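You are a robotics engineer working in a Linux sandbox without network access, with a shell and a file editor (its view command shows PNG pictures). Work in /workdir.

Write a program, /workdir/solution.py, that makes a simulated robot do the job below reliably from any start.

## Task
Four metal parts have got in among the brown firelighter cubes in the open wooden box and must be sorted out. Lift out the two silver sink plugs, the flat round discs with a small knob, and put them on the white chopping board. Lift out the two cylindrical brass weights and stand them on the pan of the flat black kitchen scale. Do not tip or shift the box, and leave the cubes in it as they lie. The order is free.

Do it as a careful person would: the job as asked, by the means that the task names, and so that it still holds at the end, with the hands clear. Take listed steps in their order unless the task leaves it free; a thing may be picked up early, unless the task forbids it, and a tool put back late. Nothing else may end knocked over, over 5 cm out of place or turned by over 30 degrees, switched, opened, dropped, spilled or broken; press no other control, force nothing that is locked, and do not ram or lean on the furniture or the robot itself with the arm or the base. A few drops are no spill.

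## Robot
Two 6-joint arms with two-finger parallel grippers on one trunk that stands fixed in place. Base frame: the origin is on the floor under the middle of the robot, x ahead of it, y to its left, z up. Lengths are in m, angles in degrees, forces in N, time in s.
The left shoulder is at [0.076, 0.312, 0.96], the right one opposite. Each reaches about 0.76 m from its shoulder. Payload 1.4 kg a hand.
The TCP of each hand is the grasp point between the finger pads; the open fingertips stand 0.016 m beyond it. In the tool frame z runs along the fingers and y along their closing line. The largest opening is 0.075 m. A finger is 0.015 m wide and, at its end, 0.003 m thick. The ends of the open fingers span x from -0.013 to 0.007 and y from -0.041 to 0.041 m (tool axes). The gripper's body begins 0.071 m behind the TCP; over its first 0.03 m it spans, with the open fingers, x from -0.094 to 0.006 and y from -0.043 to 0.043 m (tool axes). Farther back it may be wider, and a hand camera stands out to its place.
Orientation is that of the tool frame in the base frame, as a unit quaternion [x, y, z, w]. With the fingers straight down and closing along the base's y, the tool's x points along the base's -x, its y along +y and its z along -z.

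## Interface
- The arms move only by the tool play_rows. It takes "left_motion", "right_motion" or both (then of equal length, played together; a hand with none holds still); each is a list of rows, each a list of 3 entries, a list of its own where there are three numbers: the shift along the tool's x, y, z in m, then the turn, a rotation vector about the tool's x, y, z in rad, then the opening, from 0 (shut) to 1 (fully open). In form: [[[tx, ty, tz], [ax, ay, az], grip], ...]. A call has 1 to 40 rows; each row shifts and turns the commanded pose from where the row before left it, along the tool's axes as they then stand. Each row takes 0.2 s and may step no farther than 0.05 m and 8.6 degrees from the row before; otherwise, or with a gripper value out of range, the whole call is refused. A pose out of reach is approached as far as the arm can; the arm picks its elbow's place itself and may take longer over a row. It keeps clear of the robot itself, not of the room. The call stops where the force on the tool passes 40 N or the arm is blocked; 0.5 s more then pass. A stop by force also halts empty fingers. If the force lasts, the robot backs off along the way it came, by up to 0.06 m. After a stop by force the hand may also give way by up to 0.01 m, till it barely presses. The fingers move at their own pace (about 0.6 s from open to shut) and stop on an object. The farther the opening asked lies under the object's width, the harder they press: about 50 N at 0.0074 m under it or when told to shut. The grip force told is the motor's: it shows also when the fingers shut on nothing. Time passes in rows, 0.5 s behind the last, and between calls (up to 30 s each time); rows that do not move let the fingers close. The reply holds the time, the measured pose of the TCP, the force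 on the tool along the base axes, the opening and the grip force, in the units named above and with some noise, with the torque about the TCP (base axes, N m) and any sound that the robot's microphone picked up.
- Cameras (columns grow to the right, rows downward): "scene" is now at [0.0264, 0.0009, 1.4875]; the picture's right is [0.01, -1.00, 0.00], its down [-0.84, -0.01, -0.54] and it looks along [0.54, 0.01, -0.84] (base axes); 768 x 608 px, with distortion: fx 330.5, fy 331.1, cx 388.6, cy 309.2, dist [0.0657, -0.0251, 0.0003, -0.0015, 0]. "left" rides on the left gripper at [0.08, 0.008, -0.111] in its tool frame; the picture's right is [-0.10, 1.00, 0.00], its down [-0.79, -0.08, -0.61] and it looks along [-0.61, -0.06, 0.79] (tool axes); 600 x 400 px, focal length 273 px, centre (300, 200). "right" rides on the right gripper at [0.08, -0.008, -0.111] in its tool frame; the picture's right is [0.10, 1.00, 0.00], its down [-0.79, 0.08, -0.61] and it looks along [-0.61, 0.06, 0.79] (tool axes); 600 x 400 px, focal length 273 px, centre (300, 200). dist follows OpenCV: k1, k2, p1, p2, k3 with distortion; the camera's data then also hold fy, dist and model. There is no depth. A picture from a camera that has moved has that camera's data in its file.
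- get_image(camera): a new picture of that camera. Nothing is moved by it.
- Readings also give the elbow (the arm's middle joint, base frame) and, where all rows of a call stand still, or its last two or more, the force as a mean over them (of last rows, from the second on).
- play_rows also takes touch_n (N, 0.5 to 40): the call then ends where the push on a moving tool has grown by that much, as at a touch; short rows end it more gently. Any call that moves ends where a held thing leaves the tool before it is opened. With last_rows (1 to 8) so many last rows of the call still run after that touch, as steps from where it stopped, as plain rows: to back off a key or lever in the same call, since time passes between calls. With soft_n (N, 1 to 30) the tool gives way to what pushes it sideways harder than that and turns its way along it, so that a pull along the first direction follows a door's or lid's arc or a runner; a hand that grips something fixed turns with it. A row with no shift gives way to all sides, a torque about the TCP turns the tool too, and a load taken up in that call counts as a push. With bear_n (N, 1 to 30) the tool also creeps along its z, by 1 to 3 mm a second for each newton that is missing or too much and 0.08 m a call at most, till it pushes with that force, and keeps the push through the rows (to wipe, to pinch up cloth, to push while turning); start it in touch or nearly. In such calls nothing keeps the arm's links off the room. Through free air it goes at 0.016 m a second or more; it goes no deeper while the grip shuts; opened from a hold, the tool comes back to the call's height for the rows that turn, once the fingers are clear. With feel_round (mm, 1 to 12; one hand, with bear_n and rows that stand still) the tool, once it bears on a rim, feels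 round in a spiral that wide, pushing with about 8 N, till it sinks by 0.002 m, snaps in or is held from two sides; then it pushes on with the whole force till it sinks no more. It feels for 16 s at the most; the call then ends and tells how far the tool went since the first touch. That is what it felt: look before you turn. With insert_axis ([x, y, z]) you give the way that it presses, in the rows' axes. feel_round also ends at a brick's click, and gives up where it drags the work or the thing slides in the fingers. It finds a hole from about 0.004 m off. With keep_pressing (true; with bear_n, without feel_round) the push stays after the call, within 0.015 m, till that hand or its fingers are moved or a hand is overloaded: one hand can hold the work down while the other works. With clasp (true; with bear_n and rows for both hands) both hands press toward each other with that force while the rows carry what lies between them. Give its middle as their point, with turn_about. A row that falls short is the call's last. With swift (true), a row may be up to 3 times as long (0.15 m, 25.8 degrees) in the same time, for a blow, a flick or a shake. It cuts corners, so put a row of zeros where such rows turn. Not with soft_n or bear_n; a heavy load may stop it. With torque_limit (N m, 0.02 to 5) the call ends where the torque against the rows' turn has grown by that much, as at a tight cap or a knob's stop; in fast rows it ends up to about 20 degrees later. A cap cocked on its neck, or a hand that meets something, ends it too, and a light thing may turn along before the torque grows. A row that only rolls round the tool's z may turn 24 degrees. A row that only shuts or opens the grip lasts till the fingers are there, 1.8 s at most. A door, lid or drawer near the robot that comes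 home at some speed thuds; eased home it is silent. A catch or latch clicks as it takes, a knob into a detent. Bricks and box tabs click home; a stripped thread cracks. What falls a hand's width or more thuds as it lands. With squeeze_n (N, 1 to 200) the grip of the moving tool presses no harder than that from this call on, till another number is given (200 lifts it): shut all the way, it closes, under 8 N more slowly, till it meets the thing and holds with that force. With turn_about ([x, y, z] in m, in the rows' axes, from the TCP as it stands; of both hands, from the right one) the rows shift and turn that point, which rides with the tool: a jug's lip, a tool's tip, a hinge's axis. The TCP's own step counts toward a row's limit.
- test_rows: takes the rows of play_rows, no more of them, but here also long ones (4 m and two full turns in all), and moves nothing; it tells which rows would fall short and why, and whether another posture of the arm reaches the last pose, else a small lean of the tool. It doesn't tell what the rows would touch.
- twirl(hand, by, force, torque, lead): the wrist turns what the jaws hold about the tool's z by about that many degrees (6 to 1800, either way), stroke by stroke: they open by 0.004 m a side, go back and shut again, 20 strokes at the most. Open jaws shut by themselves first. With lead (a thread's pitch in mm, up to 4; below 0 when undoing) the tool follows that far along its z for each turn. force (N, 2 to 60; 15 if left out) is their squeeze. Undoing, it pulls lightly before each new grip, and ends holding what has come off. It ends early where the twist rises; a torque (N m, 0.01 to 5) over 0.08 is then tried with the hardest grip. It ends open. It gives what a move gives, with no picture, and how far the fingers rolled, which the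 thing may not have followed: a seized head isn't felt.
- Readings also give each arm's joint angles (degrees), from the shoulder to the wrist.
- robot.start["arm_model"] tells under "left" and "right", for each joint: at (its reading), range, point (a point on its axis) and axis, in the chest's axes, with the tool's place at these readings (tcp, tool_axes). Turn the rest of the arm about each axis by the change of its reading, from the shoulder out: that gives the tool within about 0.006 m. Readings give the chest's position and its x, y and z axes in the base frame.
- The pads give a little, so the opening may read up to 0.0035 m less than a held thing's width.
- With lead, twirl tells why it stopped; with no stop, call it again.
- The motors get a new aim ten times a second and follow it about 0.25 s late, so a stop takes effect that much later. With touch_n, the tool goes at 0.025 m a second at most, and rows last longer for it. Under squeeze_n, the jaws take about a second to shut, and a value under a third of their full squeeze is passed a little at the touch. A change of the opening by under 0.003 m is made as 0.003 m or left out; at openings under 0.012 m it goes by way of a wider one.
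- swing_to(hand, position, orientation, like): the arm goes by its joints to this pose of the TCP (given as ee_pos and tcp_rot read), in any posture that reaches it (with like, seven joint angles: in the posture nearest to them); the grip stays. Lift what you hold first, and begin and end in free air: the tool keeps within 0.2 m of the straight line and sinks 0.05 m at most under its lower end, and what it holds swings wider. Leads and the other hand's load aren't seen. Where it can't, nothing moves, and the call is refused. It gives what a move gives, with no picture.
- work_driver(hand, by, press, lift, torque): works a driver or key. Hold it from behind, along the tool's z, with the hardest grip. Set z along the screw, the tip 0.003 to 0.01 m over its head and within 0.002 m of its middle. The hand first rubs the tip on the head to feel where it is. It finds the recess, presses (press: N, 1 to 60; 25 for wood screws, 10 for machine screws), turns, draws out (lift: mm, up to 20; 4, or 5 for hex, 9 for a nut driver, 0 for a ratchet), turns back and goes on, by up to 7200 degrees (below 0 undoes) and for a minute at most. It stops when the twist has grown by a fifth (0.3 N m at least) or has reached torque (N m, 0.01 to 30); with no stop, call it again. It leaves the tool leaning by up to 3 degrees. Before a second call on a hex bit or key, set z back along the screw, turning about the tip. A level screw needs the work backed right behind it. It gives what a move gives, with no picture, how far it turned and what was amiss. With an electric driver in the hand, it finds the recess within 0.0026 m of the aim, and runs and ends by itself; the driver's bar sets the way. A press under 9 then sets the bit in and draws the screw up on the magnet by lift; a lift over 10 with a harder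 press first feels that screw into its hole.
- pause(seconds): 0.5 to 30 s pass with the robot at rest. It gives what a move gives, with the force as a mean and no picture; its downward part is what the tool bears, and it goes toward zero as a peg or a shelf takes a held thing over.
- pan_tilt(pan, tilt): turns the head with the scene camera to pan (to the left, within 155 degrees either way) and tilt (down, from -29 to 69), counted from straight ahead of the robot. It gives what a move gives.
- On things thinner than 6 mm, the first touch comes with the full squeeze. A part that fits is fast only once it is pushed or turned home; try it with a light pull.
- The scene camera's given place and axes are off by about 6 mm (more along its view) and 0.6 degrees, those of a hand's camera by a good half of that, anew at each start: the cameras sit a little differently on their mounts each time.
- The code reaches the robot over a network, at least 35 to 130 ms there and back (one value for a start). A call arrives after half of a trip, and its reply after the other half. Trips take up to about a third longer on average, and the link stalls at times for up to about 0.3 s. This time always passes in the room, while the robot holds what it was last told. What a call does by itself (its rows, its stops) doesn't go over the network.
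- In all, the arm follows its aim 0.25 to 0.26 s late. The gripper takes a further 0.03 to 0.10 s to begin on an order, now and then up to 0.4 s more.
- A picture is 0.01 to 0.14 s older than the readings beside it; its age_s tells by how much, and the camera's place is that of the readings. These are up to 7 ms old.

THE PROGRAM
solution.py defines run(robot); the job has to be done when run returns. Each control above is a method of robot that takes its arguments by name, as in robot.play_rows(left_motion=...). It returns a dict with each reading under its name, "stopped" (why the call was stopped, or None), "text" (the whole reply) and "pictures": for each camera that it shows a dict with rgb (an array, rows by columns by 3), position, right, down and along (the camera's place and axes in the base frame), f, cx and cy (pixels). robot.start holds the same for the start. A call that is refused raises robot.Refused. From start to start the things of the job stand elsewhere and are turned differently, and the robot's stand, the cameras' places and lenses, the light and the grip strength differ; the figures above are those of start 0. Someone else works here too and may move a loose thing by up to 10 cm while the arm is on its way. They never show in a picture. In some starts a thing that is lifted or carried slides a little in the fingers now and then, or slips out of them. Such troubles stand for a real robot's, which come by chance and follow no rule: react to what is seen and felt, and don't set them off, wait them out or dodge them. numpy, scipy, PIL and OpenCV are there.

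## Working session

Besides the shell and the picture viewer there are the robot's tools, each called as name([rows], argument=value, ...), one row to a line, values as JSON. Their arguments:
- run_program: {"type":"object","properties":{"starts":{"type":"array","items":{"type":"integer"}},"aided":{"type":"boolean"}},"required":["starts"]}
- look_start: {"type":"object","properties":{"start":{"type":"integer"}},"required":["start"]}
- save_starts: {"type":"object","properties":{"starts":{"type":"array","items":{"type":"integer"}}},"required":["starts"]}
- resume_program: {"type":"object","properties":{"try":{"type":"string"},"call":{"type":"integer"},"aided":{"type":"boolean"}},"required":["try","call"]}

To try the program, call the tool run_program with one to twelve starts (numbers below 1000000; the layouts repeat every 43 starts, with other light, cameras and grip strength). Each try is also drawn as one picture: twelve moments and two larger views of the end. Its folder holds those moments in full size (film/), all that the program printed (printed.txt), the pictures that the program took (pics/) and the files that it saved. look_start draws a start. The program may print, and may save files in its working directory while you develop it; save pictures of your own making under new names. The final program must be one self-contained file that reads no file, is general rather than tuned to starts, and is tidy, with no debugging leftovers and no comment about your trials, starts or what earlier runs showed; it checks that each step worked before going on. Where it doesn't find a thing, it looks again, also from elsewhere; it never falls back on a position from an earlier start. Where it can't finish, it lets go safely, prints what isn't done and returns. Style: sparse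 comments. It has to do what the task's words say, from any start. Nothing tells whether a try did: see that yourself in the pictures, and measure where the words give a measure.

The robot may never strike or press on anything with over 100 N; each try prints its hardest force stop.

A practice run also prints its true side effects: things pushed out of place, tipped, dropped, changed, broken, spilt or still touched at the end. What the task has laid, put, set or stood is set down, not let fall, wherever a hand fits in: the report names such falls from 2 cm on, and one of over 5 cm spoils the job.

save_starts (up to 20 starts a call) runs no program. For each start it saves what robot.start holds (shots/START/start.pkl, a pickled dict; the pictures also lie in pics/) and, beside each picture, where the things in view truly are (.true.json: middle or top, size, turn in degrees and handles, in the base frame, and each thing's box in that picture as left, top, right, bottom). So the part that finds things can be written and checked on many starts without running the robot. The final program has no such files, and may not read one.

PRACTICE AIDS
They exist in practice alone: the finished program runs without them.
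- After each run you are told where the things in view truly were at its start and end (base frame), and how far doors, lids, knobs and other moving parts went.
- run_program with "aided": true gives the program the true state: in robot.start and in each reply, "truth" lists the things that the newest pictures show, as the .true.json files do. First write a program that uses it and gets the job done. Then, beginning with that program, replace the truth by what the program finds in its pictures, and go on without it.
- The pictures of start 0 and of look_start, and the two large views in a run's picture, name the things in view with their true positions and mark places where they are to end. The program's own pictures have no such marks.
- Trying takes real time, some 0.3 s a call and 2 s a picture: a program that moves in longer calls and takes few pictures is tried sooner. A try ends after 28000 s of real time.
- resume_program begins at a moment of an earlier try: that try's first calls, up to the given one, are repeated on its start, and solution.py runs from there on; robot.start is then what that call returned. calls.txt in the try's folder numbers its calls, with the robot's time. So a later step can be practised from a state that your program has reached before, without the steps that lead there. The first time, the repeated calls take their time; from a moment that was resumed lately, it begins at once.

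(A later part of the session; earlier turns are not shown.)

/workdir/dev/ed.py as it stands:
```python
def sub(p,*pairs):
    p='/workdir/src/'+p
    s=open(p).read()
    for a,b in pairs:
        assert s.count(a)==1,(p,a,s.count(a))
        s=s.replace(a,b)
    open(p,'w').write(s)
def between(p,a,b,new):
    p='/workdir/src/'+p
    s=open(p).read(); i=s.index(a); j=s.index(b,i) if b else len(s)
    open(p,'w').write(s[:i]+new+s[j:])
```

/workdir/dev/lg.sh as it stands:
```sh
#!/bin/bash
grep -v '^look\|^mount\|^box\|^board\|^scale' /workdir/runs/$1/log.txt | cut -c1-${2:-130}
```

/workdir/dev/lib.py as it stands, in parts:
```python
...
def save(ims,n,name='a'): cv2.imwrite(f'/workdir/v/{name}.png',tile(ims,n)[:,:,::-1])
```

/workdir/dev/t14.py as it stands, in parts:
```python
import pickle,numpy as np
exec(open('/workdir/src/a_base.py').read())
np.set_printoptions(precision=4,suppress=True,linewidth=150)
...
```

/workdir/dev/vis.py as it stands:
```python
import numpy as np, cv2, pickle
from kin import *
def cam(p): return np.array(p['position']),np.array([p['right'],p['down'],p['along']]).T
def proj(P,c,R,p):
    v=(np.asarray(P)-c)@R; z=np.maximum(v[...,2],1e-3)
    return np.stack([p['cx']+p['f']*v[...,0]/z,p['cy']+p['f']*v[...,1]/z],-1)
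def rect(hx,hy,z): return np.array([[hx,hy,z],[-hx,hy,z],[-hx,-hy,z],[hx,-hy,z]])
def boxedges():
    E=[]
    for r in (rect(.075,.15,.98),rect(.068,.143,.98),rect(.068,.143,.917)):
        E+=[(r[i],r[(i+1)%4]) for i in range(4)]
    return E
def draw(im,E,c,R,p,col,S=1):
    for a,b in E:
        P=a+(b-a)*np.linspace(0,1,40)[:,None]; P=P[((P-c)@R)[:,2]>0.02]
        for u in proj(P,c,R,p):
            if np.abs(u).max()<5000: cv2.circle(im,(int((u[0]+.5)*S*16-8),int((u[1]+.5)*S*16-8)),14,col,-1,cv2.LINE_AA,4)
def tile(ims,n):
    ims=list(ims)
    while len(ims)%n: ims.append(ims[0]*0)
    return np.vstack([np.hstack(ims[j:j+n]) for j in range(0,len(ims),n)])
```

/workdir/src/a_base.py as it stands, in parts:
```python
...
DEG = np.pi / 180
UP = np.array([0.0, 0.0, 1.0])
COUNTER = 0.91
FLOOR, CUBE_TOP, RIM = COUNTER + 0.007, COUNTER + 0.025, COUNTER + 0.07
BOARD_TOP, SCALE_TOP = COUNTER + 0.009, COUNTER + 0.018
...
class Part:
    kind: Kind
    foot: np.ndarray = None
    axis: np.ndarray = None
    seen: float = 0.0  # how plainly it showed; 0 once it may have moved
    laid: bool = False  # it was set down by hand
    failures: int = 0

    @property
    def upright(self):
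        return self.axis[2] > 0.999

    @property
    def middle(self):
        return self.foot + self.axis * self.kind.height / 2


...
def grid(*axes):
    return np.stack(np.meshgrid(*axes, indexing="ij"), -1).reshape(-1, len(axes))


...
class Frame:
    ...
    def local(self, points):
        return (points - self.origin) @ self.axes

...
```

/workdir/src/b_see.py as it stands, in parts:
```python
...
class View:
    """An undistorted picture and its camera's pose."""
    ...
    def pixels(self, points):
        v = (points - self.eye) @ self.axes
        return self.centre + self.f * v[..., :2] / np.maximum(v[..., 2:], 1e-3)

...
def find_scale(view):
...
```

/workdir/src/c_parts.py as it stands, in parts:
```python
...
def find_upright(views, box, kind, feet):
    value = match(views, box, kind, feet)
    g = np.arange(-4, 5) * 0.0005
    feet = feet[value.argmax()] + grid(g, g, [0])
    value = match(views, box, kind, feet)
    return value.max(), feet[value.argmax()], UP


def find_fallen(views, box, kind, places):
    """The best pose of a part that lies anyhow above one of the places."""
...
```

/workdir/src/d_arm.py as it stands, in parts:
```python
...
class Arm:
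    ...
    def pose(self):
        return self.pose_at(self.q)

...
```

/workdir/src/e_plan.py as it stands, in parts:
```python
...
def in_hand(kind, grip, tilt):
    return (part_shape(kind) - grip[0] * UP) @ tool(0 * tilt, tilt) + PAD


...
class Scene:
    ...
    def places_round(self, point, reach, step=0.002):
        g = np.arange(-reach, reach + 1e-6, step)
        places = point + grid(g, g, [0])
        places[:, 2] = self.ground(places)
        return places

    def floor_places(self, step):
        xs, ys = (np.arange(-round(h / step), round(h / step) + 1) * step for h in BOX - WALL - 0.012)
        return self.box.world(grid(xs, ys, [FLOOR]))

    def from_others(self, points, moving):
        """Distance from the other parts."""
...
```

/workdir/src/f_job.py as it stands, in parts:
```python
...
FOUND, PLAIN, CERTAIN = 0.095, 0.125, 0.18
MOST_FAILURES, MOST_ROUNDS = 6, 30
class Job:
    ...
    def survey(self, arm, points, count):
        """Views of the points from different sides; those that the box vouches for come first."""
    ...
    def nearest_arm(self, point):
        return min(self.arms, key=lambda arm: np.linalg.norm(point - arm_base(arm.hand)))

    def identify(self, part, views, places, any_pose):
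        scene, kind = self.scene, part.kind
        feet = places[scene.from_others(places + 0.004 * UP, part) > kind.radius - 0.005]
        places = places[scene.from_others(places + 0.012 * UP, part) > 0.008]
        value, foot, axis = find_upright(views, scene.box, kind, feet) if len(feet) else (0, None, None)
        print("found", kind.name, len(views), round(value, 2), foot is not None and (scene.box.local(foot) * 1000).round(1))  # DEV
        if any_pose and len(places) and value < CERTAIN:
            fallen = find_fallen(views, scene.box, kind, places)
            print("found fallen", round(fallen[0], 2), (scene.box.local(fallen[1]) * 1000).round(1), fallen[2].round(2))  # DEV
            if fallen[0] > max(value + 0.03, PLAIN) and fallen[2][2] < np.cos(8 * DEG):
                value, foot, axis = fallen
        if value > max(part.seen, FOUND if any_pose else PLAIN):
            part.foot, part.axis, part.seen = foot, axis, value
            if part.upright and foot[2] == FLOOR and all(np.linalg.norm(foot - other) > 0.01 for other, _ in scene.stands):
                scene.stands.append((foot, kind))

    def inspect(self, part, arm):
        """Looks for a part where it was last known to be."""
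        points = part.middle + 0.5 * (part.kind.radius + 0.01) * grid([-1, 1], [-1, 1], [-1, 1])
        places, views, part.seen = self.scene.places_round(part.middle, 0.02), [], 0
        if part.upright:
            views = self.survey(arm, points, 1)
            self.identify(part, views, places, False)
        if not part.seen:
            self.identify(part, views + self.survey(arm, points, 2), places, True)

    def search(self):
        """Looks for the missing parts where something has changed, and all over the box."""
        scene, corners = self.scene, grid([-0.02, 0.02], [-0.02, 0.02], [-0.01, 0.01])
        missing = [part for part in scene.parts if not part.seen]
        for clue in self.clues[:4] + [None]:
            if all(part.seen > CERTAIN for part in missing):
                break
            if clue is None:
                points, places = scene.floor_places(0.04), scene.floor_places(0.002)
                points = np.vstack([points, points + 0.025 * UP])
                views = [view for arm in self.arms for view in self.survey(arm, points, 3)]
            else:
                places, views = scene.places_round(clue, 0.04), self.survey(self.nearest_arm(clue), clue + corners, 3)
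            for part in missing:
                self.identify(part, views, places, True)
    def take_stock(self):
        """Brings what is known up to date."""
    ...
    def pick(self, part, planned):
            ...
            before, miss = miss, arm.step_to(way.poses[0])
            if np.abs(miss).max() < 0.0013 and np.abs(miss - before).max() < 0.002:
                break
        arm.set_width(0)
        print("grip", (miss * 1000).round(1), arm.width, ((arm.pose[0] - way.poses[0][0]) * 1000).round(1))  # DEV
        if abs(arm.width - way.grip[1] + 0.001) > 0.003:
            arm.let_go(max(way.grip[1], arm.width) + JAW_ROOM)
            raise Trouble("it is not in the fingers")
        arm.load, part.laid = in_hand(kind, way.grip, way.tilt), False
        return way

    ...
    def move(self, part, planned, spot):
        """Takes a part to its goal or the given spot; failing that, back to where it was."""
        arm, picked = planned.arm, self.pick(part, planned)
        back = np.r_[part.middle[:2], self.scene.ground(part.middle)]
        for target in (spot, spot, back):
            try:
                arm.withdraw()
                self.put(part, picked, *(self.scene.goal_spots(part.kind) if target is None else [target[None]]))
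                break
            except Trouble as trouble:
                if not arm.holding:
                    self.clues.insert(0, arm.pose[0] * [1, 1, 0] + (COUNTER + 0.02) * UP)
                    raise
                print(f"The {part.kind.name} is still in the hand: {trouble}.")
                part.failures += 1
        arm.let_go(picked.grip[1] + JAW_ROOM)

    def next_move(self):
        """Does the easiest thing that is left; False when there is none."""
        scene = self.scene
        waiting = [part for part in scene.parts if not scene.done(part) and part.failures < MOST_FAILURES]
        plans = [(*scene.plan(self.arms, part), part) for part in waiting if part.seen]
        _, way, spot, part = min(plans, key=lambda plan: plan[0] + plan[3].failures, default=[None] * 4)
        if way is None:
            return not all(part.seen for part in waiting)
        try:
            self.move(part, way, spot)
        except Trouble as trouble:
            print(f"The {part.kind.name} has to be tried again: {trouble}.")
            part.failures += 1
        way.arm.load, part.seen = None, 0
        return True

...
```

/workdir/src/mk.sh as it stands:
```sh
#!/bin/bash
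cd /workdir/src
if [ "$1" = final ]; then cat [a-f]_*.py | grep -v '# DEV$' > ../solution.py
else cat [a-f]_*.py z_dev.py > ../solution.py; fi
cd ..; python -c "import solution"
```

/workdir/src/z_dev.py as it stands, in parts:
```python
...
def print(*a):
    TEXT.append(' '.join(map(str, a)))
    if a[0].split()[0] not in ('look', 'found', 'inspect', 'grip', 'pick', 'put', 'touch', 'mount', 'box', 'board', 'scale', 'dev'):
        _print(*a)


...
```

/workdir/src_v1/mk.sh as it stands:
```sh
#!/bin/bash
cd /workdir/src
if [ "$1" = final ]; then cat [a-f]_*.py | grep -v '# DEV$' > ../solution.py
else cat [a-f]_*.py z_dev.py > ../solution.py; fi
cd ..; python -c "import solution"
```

View /workdir/runs/026_start46/film.png

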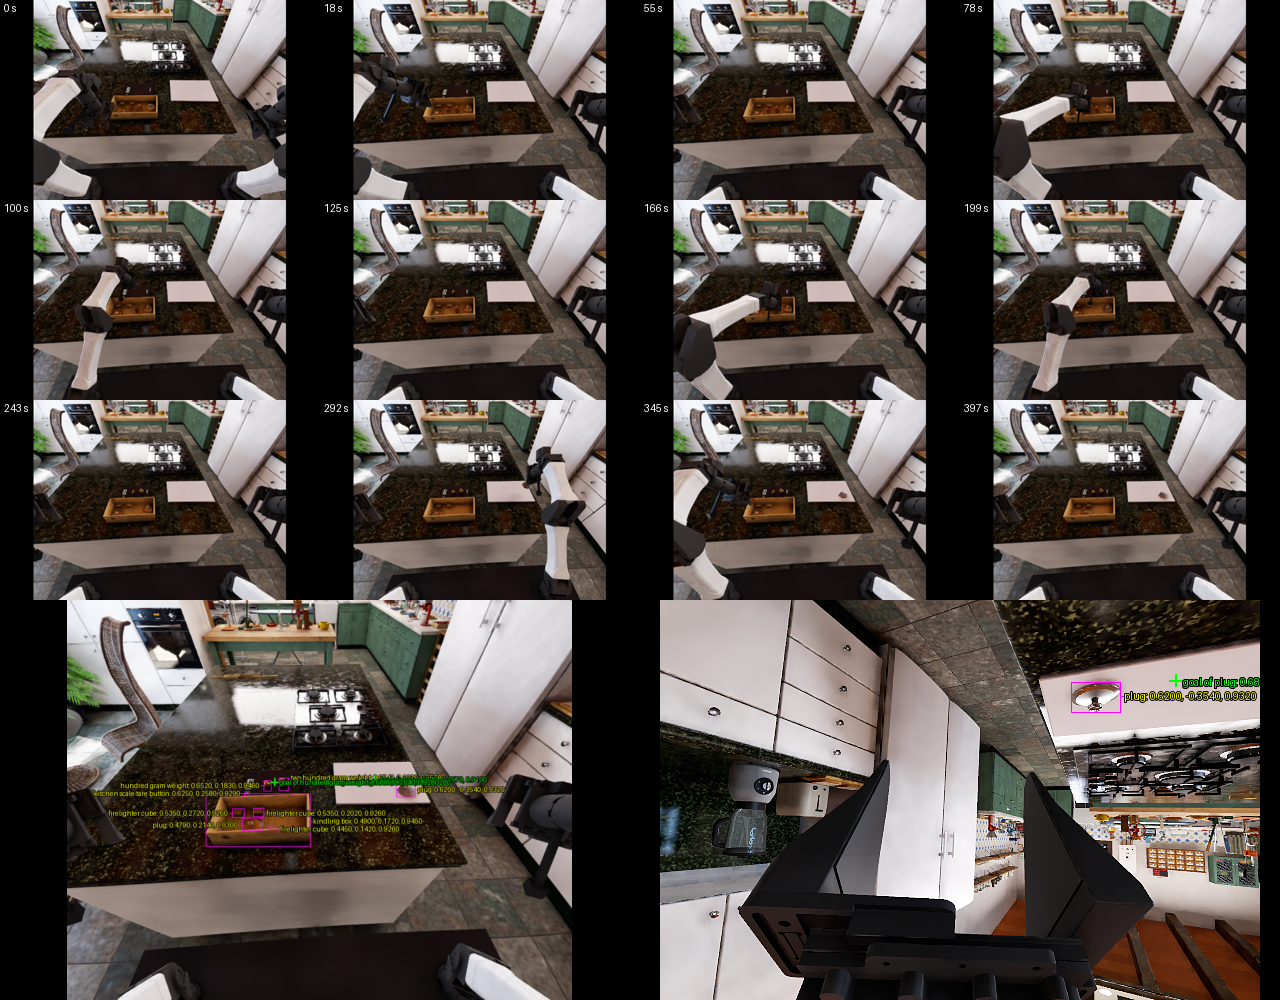

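```bash
cd /workdir; cat dev/ed.py; cat dev/lib.py | head -40; python - <<'E'
import sys; sys.path.insert(0,'dev')
from ed import *
between('f_job.py' if False else '/workdir/src/f_job.py','    def identify(','    def take_stock(','''    def identify(self, part, views, places, least, any_pose):
        """Takes the best match above the places for the part, unless a better one is known."""
        scene, kind = self.scene, part.kind
        feet = places[scene.from_others(places + 0.004 * UP, part) > kind.radius - 0.005]
        places = places[scene.from_others(places + 0.012 * UP, part) > 0.008]
        value, foot, axis = find_upright(views, scene.box, kind, feet) if len(feet) else (0, None, None)
        print("found", kind.name, len(views), round(value, 2), foot is not None and (scene.box.local(foot) * 1000).round(1))  # DEV
        if any_pose and len(places) and value < CERTAIN:
            fallen, *pose = find_fallen(views, scene.box, kind, places)
            print("found fallen", round(fallen, 2), (scene.box.local(pose[0]) * 1000).round(1), pose[1].round(2))  # DEV
            fallen -= 0.04 if part.dropped else 0.08
            if fallen > value and pose[1][2] < np.cos(8 * DEG):
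                value, (foot, axis) = fallen, pose
        if value > max(part.seen, least):
            part.foot, part.axis, part.seen = foot, axis, value

    def inspect(self, part, arm):
        """Looks for a part where it was last known to be."""
        points = part.middle + 0.5 * (part.kind.radius + 0.01) * grid([-1, 1], [-1, 1], [-1, 1])
        places, views, part.seen = self.scene.places_round(part.middle, 0.02), [], 0
        if part.upright:
            views = self.survey(arm, points, 1)
            self.identify(part, views, places, PLAIN, False)
        if not part.seen:
            views += self.survey(arm, points, 2)
            least = PLAIN if part.upright and not part.laid and part.failures < 2 else FOUND
            self.identify(part, views, places, least, part.dropped or not part.upright)

    def search(self):
        """Looks for the missing parts where something has changed, and all over the box."""
        scene, corners = self.scene, grid([-0.02, 0.02], [-0.02, 0.02], [-0.01, 0.01])
        missing = [part for part in scene.parts if not part.seen]
        for clue in self.clues[:4] + [None]:
            if all(part.seen > CERTAIN for part in missing):
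                break
            if clue is None:
                points, places = scene.floor_places(0.04), scene.floor_places(0.002)
                points = np.vstack([points, points + 0.025 * UP])
                views = [view for arm in self.arms for view in self.survey(arm, points, 3)]
            else:
                places, views = scene.places_round(clue, 0.04), self.survey(self.nearest_arm(clue), clue + corners, 3)
            for part in missing:
                self.identify(part, views, places, FOUND, True)

''')
E
sed -n 60,75p src/f_job.py
```

```text
def sub(p,*pairs):
    p='/workdir/src/'+p
    s=open(p).read()
    for a,b in pairs:
        assert s.count(a)==1,(p,a,s.count(a))
        s=s.replace(a,b)
    open(p,'w').write(s)
def between(p,a,b,new):
    p='/workdir/src/'+p
    s=open(p).read(); i=s.index(a); j=s.index(b,i) if b else len(s)
    open(p,'w').write(s[:i]+new+s[j:])
import pickle,sys,glob,time,numpy as np
sys.path.insert(0,'/workdir/dev')
from vis import tile
np.set_printoptions(precision=3,suppress=True,linewidth=160)
LOG=[]
exec(''.join(open(f).read() for f in sorted(glob.glob('/workdir/src/[a-f]_*.py')) if 'job0' not in f))
def mkview(l):
    d=l['view']; v=View(dict(rgb=d['rgb'],position=d['eye'],right=d['axes'][:,0],down=d['axes'][:,1],along=d['axes'][:,2],f=272.9,cx=300,cy=200))
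    v.free=free_of_fingers(l['hand'],l['width']); return v,Frame(*l['box'])
def dots(im,u,col):
    for p in u.reshape(-1,2):
        if np.abs(p).max()<3000: cv2.circle(im,(int(p[0]*16),int(p[1]*16)),10,col,-1,cv2.LINE_AA,4)
def save(ims,n,name='a'): cv2.imwrite(f'/workdir/v/{name}.png',tile(ims,n)[:,:,::-1])
        for _ in range(count + 2):
            self.turns += 1
            pose, sight = arm.lookout(self.scene.box, points, weights, self.turns)
            arm.travel(pose)
            views.append(arm.look(self.scene.box))
            weights *= 1 - 0.8 * sight
            if sum(view.fitted for view in views) == count:
                break
        return [view for view in views if view.fitted] or views[:count]

    def park(self, other_than=None):
        for arm in self.arms:
            if arm is not other_than:
                arm.park()

    def nearest_arm(self, point):Traceback (most recent call last):
  File "<stdin>", line 3, in <module>
  File "/workdir/dev/ed.py", line 10, in between
    s=open(p).read(); i=s.index(a); j=s.index(b,i) if b else len(s)
      ~~~~^^^
FileNotFoundError: [Errno 2] No such file or directory: '/workdir/src//workdir/src/f_job.py'
```

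```bash
cd /workdir; python - <<'E'
import sys; sys.path.insert(0,'dev')
from ed import *
between('f_job.py','    def identify(','    def take_stock(','''    def identify(self, part, views, places, any_pose):
        """Score, foot and axis of the best match above the places."""
        scene, kind = self.scene, part.kind
        feet = places[scene.from_others(places + 0.004 * UP, part) > kind.radius - 0.005]
        places = places[scene.from_others(places + 0.012 * UP, part) > 0.008]
        best = find_upright(views, scene.box, kind, feet) if len(feet) else (0, np.zeros(3), UP)
        print("found", kind.name, len(views), round(best[0], 2), (scene.box.local(best[1]) * 1000).round(1))  # DEV
        if any_pose and len(places) and best[0] < CERTAIN:
            value, foot, axis = find_fallen(views, scene.box, kind, places)
            print("found fallen", round(value, 2), (scene.box.local(foot) * 1000).round(1), axis.round(2))  # DEV
            if axis[2] < np.cos(8 * DEG):
                best = max(best, (value - (0.04 if part.dropped else 0.08), foot, axis), key=first)
        return best

    def inspect(self, part, arm):
        """Looks for a part where it was last known to be; a faint match has to be just there."""
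        points = part.middle + 0.5 * (part.kind.radius + 0.01) * grid([-1, 1], [-1, 1], [-1, 1])
        places, views, part.seen = self.scene.places_round(part.middle, 0.02), [], 0
        any_pose = part.dropped or not part.upright
        for count in [3] if any_pose else [1, 2]:
            views += self.survey(arm, points, count)
            value, foot, axis = self.identify(part, views, places, any_pose)
            expected = part.laid or np.linalg.norm(foot - part.foot) < 0.006
            if value > (FOUND if expected and count > 1 else PLAIN):
                part.seen, part.foot, part.axis = value, foot, axis
                break

    def search(self):
        """Looks for the missing parts where something has changed, and all over the box."""
        scene, corners = self.scene, grid([-0.02, 0.02], [-0.02, 0.02], [-0.01, 0.01])
        missing = [part for part in scene.parts if not part.seen]
        for clue in self.clues[:4] + [None]:
            if all(part.seen > CERTAIN for part in missing):
                break
            if clue is None:
                points, places = scene.floor_places(0.04), scene.floor_places(0.002)
                points = np.vstack([points, points + 0.025 * UP])
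                views = [view for arm in self.arms for view in self.survey(arm, points, 3)]
            else:
                places, views = scene.places_round(clue, 0.04), self.survey(self.nearest_arm(clue), clue + corners, 3)
            for part in missing:
                best = self.identify(part, views, places, True)
                if best[0] > max(part.seen, FOUND):
                    part.seen, part.foot, part.axis = best

''')
sub('a_base.py',("    laid: bool = False  # it was set down by hand\n","    laid: bool = False  # it was set down by hand\n    dropped: bool = False\n"))
sub('f_job.py',("        arm.load, part.laid = in_hand(kind, way.grip, way.tilt), False\n",
"""        if part.upright and part.foot[2] == FLOOR:
            scene.stands.append((part.foot, kind))
        arm.load, part.laid, part.dropped = in_hand(kind, way.grip, way.tilt), False, False
"""),
("""                    self.clues.insert(0, arm.pose[0] * [1, 1, 0] + (COUNTER + 0.02) * UP)
""","""                    self.clues.insert(0, arm.pose[0] * [1, 1, 0] + (COUNTER + 0.02) * UP)
                    part.dropped = True
"""),
("""        if way is None:
            return not all(part.seen for part in waiting)
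""","""        if way is None:
            for part in waiting:  # out of reach, or mistaken: look afresh
                part.foot, part.seen, part.dropped, part.failures = None, 0, False, part.failures + 2
            return any(part.failures < MOST_FAILURES for part in waiting)
"""))
E
src/mk.sh; sed -n '/def take_stock/,/def pick/p' src/f_job.py; dev/lg.sh 026_start22 | tail -60
```

```text
    def take_stock(self):
        """Brings what is known up to date."""
        scene = self.scene
        self.park()
        before, self.overview = self.overview, self.head_view()
        self.follow_things(self.overview)
        changes = changed_places(before, self.overview)
        print("dev changes", [(scene.box.local(c)[:2] * 1000).round().tolist() for c in changes if scene.inside_work_area(c) > -0.1])  # DEV
        for part in scene.parts:
            if part.foot is not None:
                if not part.seen or np.any(np.linalg.norm(changes - part.middle, axis=1) < part.kind.radius + 0.012):
                    self.inspect(part, self.nearest_arm(part.foot))
        self.clues = [clue for clue in list(changes) + self.clues if scene.inside_work_area(clue) > -0.1
                      and outside(scene.box.local(clue), BOX) > 0 and scene.from_others(clue, None) > 0.02]
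        self.search()
        for part in scene.parts:
            if not part.seen:
                part.foot, part.failures = None, part.failures + 1
        if all(part.seen for part in scene.parts):
            self.clues = []

    def pick(self, part, planned):
found plug 1 0.29 [-32.8 207.2 910. ]
pick plug right (0.018, 0.02, 0) 24 23.8 11 [-1.  1.  0.]
grip [-0.1  0.3  1.2] 0.0192 [ 0.3  0.4 -0.4]
put right 24 42.6 11 [ 0.483 -0.323  0.919]
touch [ 0.7 -0.3 -2.6] 15.1
dev changes [[-24.0, 215.0], [-186.0, 418.0]]
found plug 1 0.23 [-199.   422.2  919. ]
found large weight 1 0.18 [  0.   30.7 917. ]
pick large weight left (0.016, 0.031, 0) 36 11.0 11 [-0.5 -0.5  0. ]
grip [-0.7  0.   0. ] 0.0 [-0.1  0.1  3.4]
The large weight has to be tried again: it is not in the fingers.
dev changes [[5.0, 30.0], [12.0, 96.0]]
found large weight 1 0.04 [ -4.6   9.9 917. ]
found large weight 3 -0.01 [  3.2  19.7 917. ]
found fallen 0.07 [  9.4  24.3 934.6] [ 0.69  0.73 -0.  ]
found large weight 6 0.17 [ 19.3 110.  917. ]
found fallen 0.11 [-42.5 -86.5 932.5] [ 0.82  0.58 -0.01]
found small weight 1 0.19 [ -1.1 -29.8 917. ]
pick small weight left (0.0145, 0.024, 0) 42 10.0 11 [1.5 0.5 0. ]
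grip [-0.4  1.   1.1] 0.0236 [-1.1  0.4  1.7]
put left 42 16.6 11 [ 0.508 -0.055  0.91 ]
touch [ 4.6 -4.  -0.9] 21.0
dev changes [[3.0, -27.0], [-25.0, 217.0]]
found small weight 1 0.21 [-32.1 209.3 910. ]
found small weight 1 0.18 [-37.1 212.8 910. ]
pick small weight right (0.0145, 0.024, 0) 50 12.1 11 [ 1. -6.  0.]
grip [ 0.1 -1.3 -1.1] 0.0232 [-0.2 -0.5 -1.1]
put right 58 9.4 11 [ 0.704 -0.041  0.928]
touch [3.8 1.4 0.7] 14.7
dev changes [[-169.0, 48.0], [-25.0, 217.0]]
found small weight 1 0.21 [-158.7   57.8  928. ]
found plug 1 0.12 [ 20.7 -97.3 917. ]
found plug 3 0.18 [ 20.4 -96.2 917. ]
pick plug left (0.018, 0.02, 0) 42 5.6 11 [-0.5 -1.5  0. ]
grip [ 4.  -0.9  0.6] 0.0204 [ 3.2 -0.6 -0.3]
put left 40 16.9 11 [ 0.508 -0.055  0.91 ]
touch [ 2.1 -2.9 14.6] 17.9
dev changes [[19.0, -117.0], [27.0, -76.0], [-21.0, 222.0]]
found plug 1 0.31 [-28.9 214.6 910. ]
found plug 1 0.25 [-28.6 215.7 910. ]
pick plug right (0.018, 0.02, 0) 22 32.3 11 [-1.  -0.5  0. ]
grip [-0.3 -0.1  0.3] 0.0192 [0.3 0.  0.5]
put right 22 43.2 10 [ 0.538 -0.228  0.919]
touch [ 0.1 -0.9 -1.5] 7.4
dev changes [[-159.0, 316.0], [-21.0, 222.0]]
found plug 1 0.23 [-169.4  313.1  919. ]
found large weight 1 0.2 [ 17.2 110.7 917. ]
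pick large weight left (0.044, 0.0196, 4) 36 10.6 11 [ 1. -2.  0.]
grip [0.2 0.  0.3] 0.0196 [-0.6  0.2  0.7]
put left 36 29.4 11 [ 0.487 -0.034  0.91 ]
touch [ 2.7 -2.   0.9] 8.7
dev changes [[12.0, 97.0], [-12.0, 202.0], [19.0, 223.0]]
found large weight 1 0.19 [ -2.1 212.1 910. ]
found large weight 1 0.18 [ -2.1 212.1 910. ]
pick large weight right (0.044, 0.0196, 4) 60 13.5 11 [ 0. -0.  0.]
grip [ 0.1 -0.  -0.3] 0.0196 [-0.1  0.3 -0.4]
put right 64 15.1 10 [ 0.735 -0.073  0.928]
touch [3.4 1.6 0.8] 11.9
dev changes [[-215.0, 48.0], [9.0, 216.0]]
found large weight 1 0.26 [-201.6   61.8  928. ]
```

```bash
cd /workdir; python - <<'E'
import sys; sys.path.insert(0,'dev')
from ed import *
sub('f_job.py',("""            for part in waiting:  # out of reach, or mistaken: look afresh
                part.foot, part.seen, part.dropped, part.failures = None, 0, False, part.failures + 2
""","""            for *_, part in plans:  # out of reach, or mistaken: look afresh
                part.foot, part.seen, part.dropped, part.failures = None, 0, False, part.failures + 2
"""))
E
src/mk.sh
```

```text
(no output)
```

run_program(starts=[46,25,48,49,50,51,52,53,54,56])

```text
start 46: the program ran to its end; ended at 548 s after 366 calls; force stops 0; side effects: none; picture: runs/027_start46/film.png
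truly, at the start (base frame, m): plug middle [0.47, 0.27, 0.93], turned 90.0 degrees; chopping board top [0.684, -0.257, 0.919], turned -179.0 degrees; plug middle [0.51, 0.074, 0.93], turned 90.0 degrees; two hundred gram weight middle [0.49, 0.142, 0.94], turned 90.0 degrees; kitchen scale pan top [0.68, 0.154, 0.928], turned -180.0 degrees; hundred gram weight middle [0.49, 0.202, 0.935], turned 90.0 degrees; kindling box middle [0.49, 0.172, 0.945], turned -180.0 degrees; firelighter cube middle [0.535, 0.272, 0.926], turned 90.0 degrees; firelighter cube middle [0.535, 0.202, 0.926], turned 90.0 degrees; kitchen scale tare button middle [0.625, 0.258, 0.929], slid to -0.0 (shut 0.0, open 0.002); kitchen scale middle [0.68, 0.172, 0.919], turned -180.0 degrees
truly, at the end (base frame, m): plug middle [0.625, -0.25, 0.932], turned 34.0 degrees; chopping board top [0.684, -0.257, 0.919], turned -179.0 degrees; plug middle [0.62, -0.353, 0.932], turned -6.0 degrees; two hundred gram weight middle [0.65, 0.124, 0.951], turned 78.0 degrees; kitchen scale pan top [0.68, 0.154, 0.928], turned -180.0 degrees; hundred gram weight middle [0.652, 0.182, 0.946], turned 84.0 degrees; firelighter cube middle [0.535, 0.272, 0.926], turned 90.0 degrees; kindling box middle [0.49, 0.172, 0.945], turned -180.0 degrees; firelighter cube middle [0.445, 0.142, 0.926], turned 90.0 degrees; firelighter cube middle [0.535, 0.202, 0.926], turned 90.0 degrees; kitchen scale tare button middle [0.625, 0.258, 0.929], slid to -0.0 (shut 0.0, open 0.002)
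truly, parts that move: kitchen scale tare button slides from 0 (shut) to 2 (open) mm: -0 at the start, -0 to -0 on the way, -0 at the end; island chest top drawer slides from 0 (shut) to 440 (open) mm: 0 at the start, 0 to 0 on the way, 0 at the end

start 25: the simulator could not run this start; take another

start 48: the program ran to its end; ended at 576 s after 402 calls; force stops 0; side effects: none; picture: runs/027_start48/film.png
truly, at the start (base frame, m): plug middle [0.47, 0.251, 0.93], turned 90.0 degrees; chopping board top [0.696, -0.185, 0.919], turned 82.0 degrees; plug middle [0.51, 0.055, 0.93], turned 90.0 degrees; two hundred gram weight middle [0.49, 0.123, 0.94], turned 90.0 degrees; kitchen scale pan top [0.68, 0.135, 0.928], turned -180.0 degrees; hundred gram weight middle [0.49, 0.183, 0.935], turned 90.0 degrees; firelighter cube middle [0.535, 0.253, 0.926], turned 90.0 degrees; chopping board middle [0.696, -0.185, 0.914], turned 79.0 degrees; firelighter cube middle [0.445, 0.123, 0.926], turned 90.0 degrees; kindling box middle [0.49, 0.153, 0.945], turned -180.0 degrees; island chest top drawer middle [0.61, -0.066, 0.785], slid to 0.0 (shut 0.0, open 0.44); firelighter cube middle [0.535, 0.183, 0.926], turned 90.0 degrees
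truly, at the end (base frame, m): plug middle [0.58, -0.102, 0.932], turned 69.0 degrees; chopping board top [0.696, -0.185, 0.919], turned 82.0 degrees; plug middle [0.583, -0.21, 0.932], turned 111.0 degrees; two hundred gram weight middle [0.656, 0.103, 0.951], turned 76.0 degrees; kitchen scale pan top [0.68, 0.135, 0.928], turned -180.0 degrees; hundred gram weight middle [0.651, 0.162, 0.946], turned 84.0 degrees; firelighter cube middle [0.535, 0.253, 0.926], turned 90.0 degrees; kindling box middle [0.49, 0.153, 0.945], turned -180.0 degrees; firelighter cube middle [0.445, 0.123, 0.926], turned 90.0 degrees; firelighter cube middle [0.535, 0.183, 0.926], turned 90.0 degrees; kitchen scale tare button middle [0.625, 0.239, 0.929], slid to -0.0 (shut 0.0, open 0.002)
truly, parts that move: island chest top drawer slides from 0 (shut) to 440 (open) mm: 0 at the start, 0 to 0 on the way, 0 at the end; kitchen scale tare button slides from 0 (shut) to 2 (open) mm: -0 at the start, -0 to -0 on the way, -0 at the end; island chest second drawer slides from 0 (shut) to 440 (open) mm: 0 at the start, 0 to 0 on the way, 0 at the end
The large weight has to be tried again: it is not in the fingers.
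The scale has moved.
The scale has moved.

start 49: the simulator could not run this start; take another

start 50: the program ran to its end; ended at 414 s after 288 calls; force stops 0; side effects: none; picture: runs/027_start50/film.png
truly, at the start (base frame, m): plug middle [0.47, 0.091, 0.93], turned 90.0 degrees; chopping board top [0.718, -0.319, 0.919], turned -176.0 degrees; plug middle [0.51, -0.105, 0.93], turned 90.0 degrees; two hundred gram weight middle [0.49, -0.037, 0.94], turned 90.0 degrees; kitchen scale pan top [0.68, -0.025, 0.928], turned 180.0 degrees; hundred gram weight middle [0.49, 0.023, 0.935], turned 90.0 degrees; firelighter cube middle [0.535, 0.093, 0.926], turned 90.0 degrees; kindling box middle [0.49, -0.007, 0.945], turned -180.0 degrees; firelighter cube middle [0.535, 0.023, 0.926], turned 90.0 degrees; kitchen scale tare button middle [0.625, 0.079, 0.929], slid to -0.0 (shut 0.0, open 0.002)
truly, at the end (base frame, m): plug middle [0.658, -0.211, 0.932], turned 83.0 degrees; chopping board top [0.718, -0.319, 0.919], turned -176.0 degrees; plug middle [0.657, -0.319, 0.932], turned 99.0 degrees; two hundred gram weight middle [0.651, -0.055, 0.951], turned 105.0 degrees; kitchen scale pan top [0.68, -0.025, 0.928], turned 180.0 degrees; hundred gram weight middle [0.656, 0.017, 0.946], turned 66.0 degrees
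truly, parts that move: kitchen scale tare button slides from 0 (shut) to 2 (open) mm: -0 at the start, -0 to -0 on the way, -0 at the end; island chest top drawer slides from 0 (shut) to 440 (open) mm: 0 at the start, 0 to 0 on the way, 0 at the end; island chest second drawer slides from 0 (shut) to 440 (open) mm: 0 at the start, 0 to 0 on the way, 0 at the end

start 51: the program ran to its end; ended at 513 s after 361 calls; force stops 0; side effects: none; picture: runs/027_start51/film.png
truly, at the start (base frame, m): plug middle [0.47, 0.248, 0.93], turned 90.0 degrees; chopping board top [0.708, -0.216, 0.919], turned -74.0 degrees; plug middle [0.51, 0.052, 0.93], turned 90.0 degrees; two hundred gram weight middle [0.49, 0.12, 0.94], turned 90.0 degrees; kitchen scale pan top [0.68, 0.132, 0.928], turned -180.0 degrees; hundred gram weight middle [0.49, 0.18, 0.935], turned 90.0 degrees; firelighter cube middle [0.445, 0.12, 0.926], turned 90.0 degrees; firelighter cube middle [0.535, 0.25, 0.926], turned 90.0 degrees; kindling box middle [0.49, 0.15, 0.945], turned -180.0 degrees; firelighter cube middle [0.535, 0.18, 0.926], turned 90.0 degrees; kitchen scale tare button middle [0.625, 0.236, 0.929], slid to -0.0 (shut 0.0, open 0.002); kitchen scale middle [0.68, 0.15, 0.919], turned -180.0 degrees
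truly, at the end (base frame, m): plug middle [0.628, -0.285, 0.932], turned 70.0 degrees; chopping board top [0.708, -0.216, 0.919], turned -74.0 degrees; plug middle [0.601, -0.179, 0.932], turned 116.0 degrees; two hundred gram weight middle [0.654, 0.1, 0.951], turned 66.0 degrees; kitchen scale pan top [0.68, 0.132, 0.928], turned -180.0 degrees; hundred gram weight middle [0.653, 0.16, 0.946], turned 76.0 degrees; firelighter cube middle [0.535, 0.25, 0.926], turned 90.0 degrees; kindling box middle [0.49, 0.15, 0.945], turned -180.0 degrees; firelighter cube middle [0.535, 0.18, 0.926], turned 90.0 degrees; kitchen scale tare button middle [0.625, 0.236, 0.929], slid to -0.0 (shut 0.0, open 0.002)
truly, parts that move: kitchen scale tare button slides from 0 (shut) to 2 (open) mm: -0 at the start, -0 to -0 on the way, -0 at the end; island chest top drawer slides from 0 (shut) to 440 (open) mm: 0 at the start, 0 to 0 on the way, 0 at the end

start 52: the program ran to its end; ended at 494 s after 349 calls; force stops 0; side effects: none; picture: runs/027_start52/film.png
truly, at the start (base frame, m): plug middle [0.519, 0.028, 0.93], turned 90.0 degrees; chopping board top [0.724, -0.385, 0.919], turned 90.0 degrees; plug middle [0.559, -0.168, 0.93], turned 90.0 degrees; two hundred gram weight middle [0.539, -0.1, 0.94], turned 90.0 degrees; kitchen scale pan top [0.729, -0.088, 0.928], turned -180.0 degrees; hundred gram weight middle [0.539, -0.04, 0.935], turned 90.0 degrees; firelighter cube middle [0.584, 0.03, 0.926], turned 90.0 degrees
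truly, at the end (base frame, m): plug middle [0.619, -0.427, 0.932], turned 72.0 degrees; chopping board top [0.724, -0.385, 0.919], turned 90.0 degrees; plug middle [0.62, -0.32, 0.932], turned 99.0 degrees; two hundred gram weight middle [0.7, -0.069, 0.951], turned 111.0 degrees; kitchen scale pan top [0.729, -0.088, 0.928], turned 180.0 degrees; hundred gram weight middle [0.682, -0.115, 0.946], turned 94.0 degrees
truly, parts that move: kitchen scale tare button slides from 0 (shut) to 2 (open) mm: -0 at the start, -0 to -0 on the way, -0 at the end; island chest top drawer slides from 0 (shut) to 440 (open) mm: 0 at the start, 0 to 0 on the way, 0 at the end; island chest second drawer slides from 0 (shut) to 440 (open) mm: 0 at the start, 0 to 0 on the way, 0 at the end
The large weight has to be tried again: it is not in the fingers.

start 53: the simulator could not run this start; take another

start 54: the simulator could not run this start; take another

start 56: the program ran to its end; ended at 540 s after 369 calls; force stops 0; side effects: none; picture: runs/027_start56/film.png
truly, at the start (base frame, m): plug middle [0.47, 0.294, 0.93], turned 90.0 degrees; chopping board top [0.61, -0.178, 0.919], turned 110.0 degrees; plug middle [0.51, 0.098, 0.93], turned 90.0 degrees; two hundred gram weight middle [0.49, 0.166, 0.94], turned 90.0 degrees; kitchen scale pan top [0.68, 0.178, 0.928], turned -180.0 degrees; hundred gram weight middle [0.49, 0.226, 0.935], turned 90.0 degrees; chopping board middle [0.61, -0.178, 0.914], turned 107.0 degrees; firelighter cube middle [0.535, 0.296, 0.926], turned 90.0 degrees; firelighter cube middle [0.445, 0.166, 0.926], turned 90.0 degrees; kindling box middle [0.49, 0.196, 0.945], turned -180.0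 degrees; island chest top drawer middle [0.61, -0.116, 0.785], slid to 0.0 (shut 0.0, open 0.44); firelighter cube middle [0.535, 0.226, 0.926], turned 90.0 degrees; island chest second drawer middle [0.61, -0.116, 0.655], slid to 0.0 (shut 0.0, open 0.44); kitchen scale tare button middle [0.625, 0.282, 0.929], slid to -0.0 (shut 0.0, open 0.002)
truly, at the end (base frame, m): plug middle [0.526, -0.259, 0.932], turned 9.0 degrees; chopping board top [0.61, -0.178, 0.919], turned 110.0 degrees; plug middle [0.49, -0.155, 0.932], turned 62.0 degrees; two hundred gram weight middle [0.64, 0.146, 0.951], turned 84.0 degrees; kitchen scale pan top [0.68, 0.178, 0.928], turned -180.0 degrees; hundred gram weight middle [0.652, 0.192, 0.946], turned 89.0 degrees; firelighter cube middle [0.535, 0.296, 0.926], turned 90.0 degrees; kindling box middle [0.49, 0.196, 0.945], turned 180.0 degrees; firelighter cube middle [0.445, 0.166, 0.926], turned 90.0 degrees; firelighter cube middle [0.535, 0.226, 0.926], turned 90.0 degrees; kitchen scale tare button middle [0.625, 0.282, 0.929], slid to -0.0 (shut 0.0, open 0.002)
truly, parts that move: island chest top drawer slides from 0 (shut) to 440 (open) mm: 0 at the start, 0 to 0 on the way, 0 at the end; island chest second drawer slides from 0 (shut) to 440 (open) mm: 0 at the start, 0 to 0 on the way, 0 at the end; kitchen scale tare button slides from 0 (shut) to 2 (open) mm: -0 at the start, -0 to -0 on the way, -0 at the end
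```

```bash
cd /workdir; ls runs | tail -12; free -m; df -h . | tail -1; du -sh runs; grep -n -B6 -A3 'scale has moved' runs/027_start48/log.txt | cut -c1-140; grep '^scale' runs/027_start48/log.txt | tr '\n' ' '
```

```text
026_start46
026_start47
027_start25
027_start46
027_start48
027_start49
027_start50
027_start51
027_start52
027_start53
027_start54
027_start56
               total        used        free      shared  buff/cache   available
Mem:            3984         277        3800          13          60        3706
Swap:              0           0           0
/dev/vda        252G  4.9G   77G   7% /
3.4G	runs
91-board 1.74
92-scale 2.42
93-touch [ 4.  -2.  -0.1] 11.8
94-box 1.68 0.97
95-board 1.74
96-scale 2.41
97:The scale has moved.
98-dev changes [[178.0, -46.0], [-5.0, 28.0]]
99-look left 4 0.79 182 1.6 [0.1 0.  0.3] [ 0.7  0.3 -1. ]
100-found large weight 1 0.09 [164.4 -46.5 928. ]
--
128-board 0.65
129-scale 1.09
130-touch [ 3.3 -1.7  2.4] 15.7
131-box 1.68 0.97
132-board 1.7
133-scale 2.42
134:The scale has moved.
135-dev changes [[73.0, -251.0], [-11.0, 85.0]]
136-look right 1 0.98 223 1.2 [ 0.1 -0.1 -0.2] [ 0.5 -0.8 -0.1]
137-found plug 1 0.27 [  85.9 -253.   919. ]
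scale 2.54 scale 2.55 scale 2.51 scale 2.42 scale 2.42 scale 2.43 scale 2.43 scale 2.42 scale 2.41 scale 1.09 scale 2.42 
```

```bash
cd /workdir; ls runs/027_start49 runs/027_start53; cat > dev/t40.py <<'E'
from lib import *
L=pickle.load(open(f'/workdir/runs/{sys.argv[1]}/log.pkl','rb'))['looks']
ims=[]
for l in L:
    if l['hand']!='scene': continue
    d=l['view']; v=View(dict(rgb=d['rgb'],position=d['eye'],right=d['axes'][:,0],down=d['axes'][:,1],along=d['axes'][:,2],f=d['f'],cx=d['centre'][0],cy=d['centre'][1]))
    s=find_scale(v)
    if s:
        print(s.origin.round(4), round(s.yaw/DEG,1), round(s.score,2))
        u=v.pixels(s.origin+SCALE_TOP*UP).astype(int)
        ims.append(cv2.resize(d['rgb'][u[1]-40:u[1]+40,u[0]-60:u[0]+60],None,fx=3,fy=3))
save(ims,4)
E
python dev/t40.py 027_start48 | grep -v '^scale'
```

```text
runs/027_start49:
pics
printed.txt
solution.py

runs/027_start53:
pics
printed.txt
solution.py
[0.683 0.15  0.   ] 180.0 2.56
[0.683 0.15  0.   ] 180.0 2.57
[0.683 0.15  0.   ] 179.2 2.53
[0.683 0.15  0.   ] 180.0 2.44
[0.683 0.15  0.   ] 180.0 2.44
[0.683 0.15  0.   ] 180.0 2.45
[0.683 0.15  0.   ] 180.0 2.45
[0.683 0.15  0.   ] 179.2 2.44
[0.68 0.15 0.  ] 177.7 2.43
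[0.715 0.316 0.   ] 340.8 1.1
[0.683 0.15  0.   ] 180.0 2.44
```

View /workdir/v/a.png

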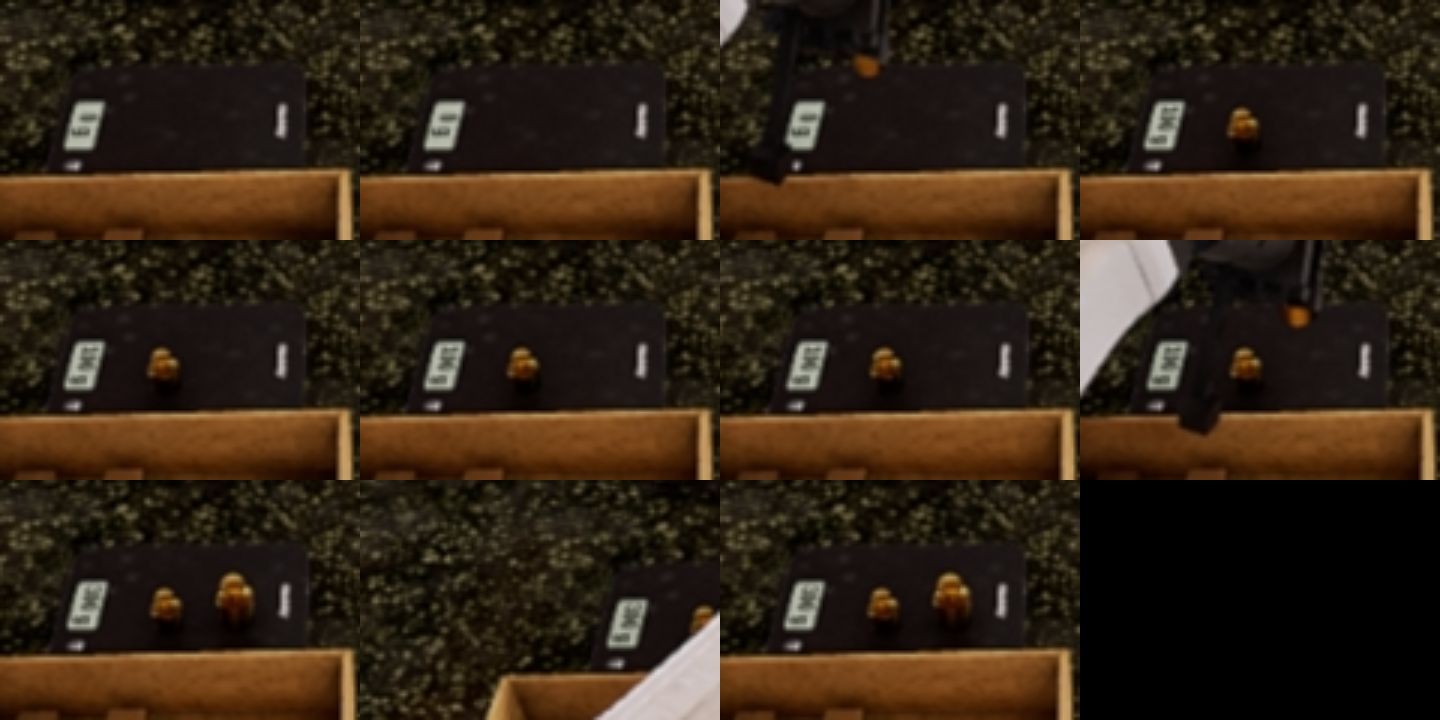

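```bash
cd /workdir; cat runs/027_start49/printed.txt | head; ls runs/027_start49/pics | wc -l;  ls runs/027_start53/pics | wc -l; ls shots | wc -l; cat runs/*/log.txt | grep '^scale' | awk '{print $2}' | sort -n | awk '{a[int($1*10)]++} END{for(k in a) print k/10, a[k]}' | sort -n | tr '\n' ';'; echo; for f in runs/0{2,1}*/log.txt; do grep -m1 '^scale' $f; done | awk '{print $2}' | sort -n | head -8 | tr '\n' ' '; for f in runs/0{2,1}*/log.txt; do grep -m1 '^board' $f; done | awk '{print $2}' | sort -n | head -8 | tr '\n' ' '
```

```text
64
50
43
0.5 1;0.6 3;0.7 3;0.8 10;0.9 10;1 8;1.1 4;1.4 1;1.7 7;1.8 14;1.9 3;2 4;2.1 23;2.2 16;2.3 27;2.4 64;2.5 76;2.6 44;2.7 15;2.8 1;
1.82 1.94 2.14 2.18 2.19 2.24 2.26 2.37 1.4 1.42 1.42 1.43 1.52 1.54 1.57 1.72 
```

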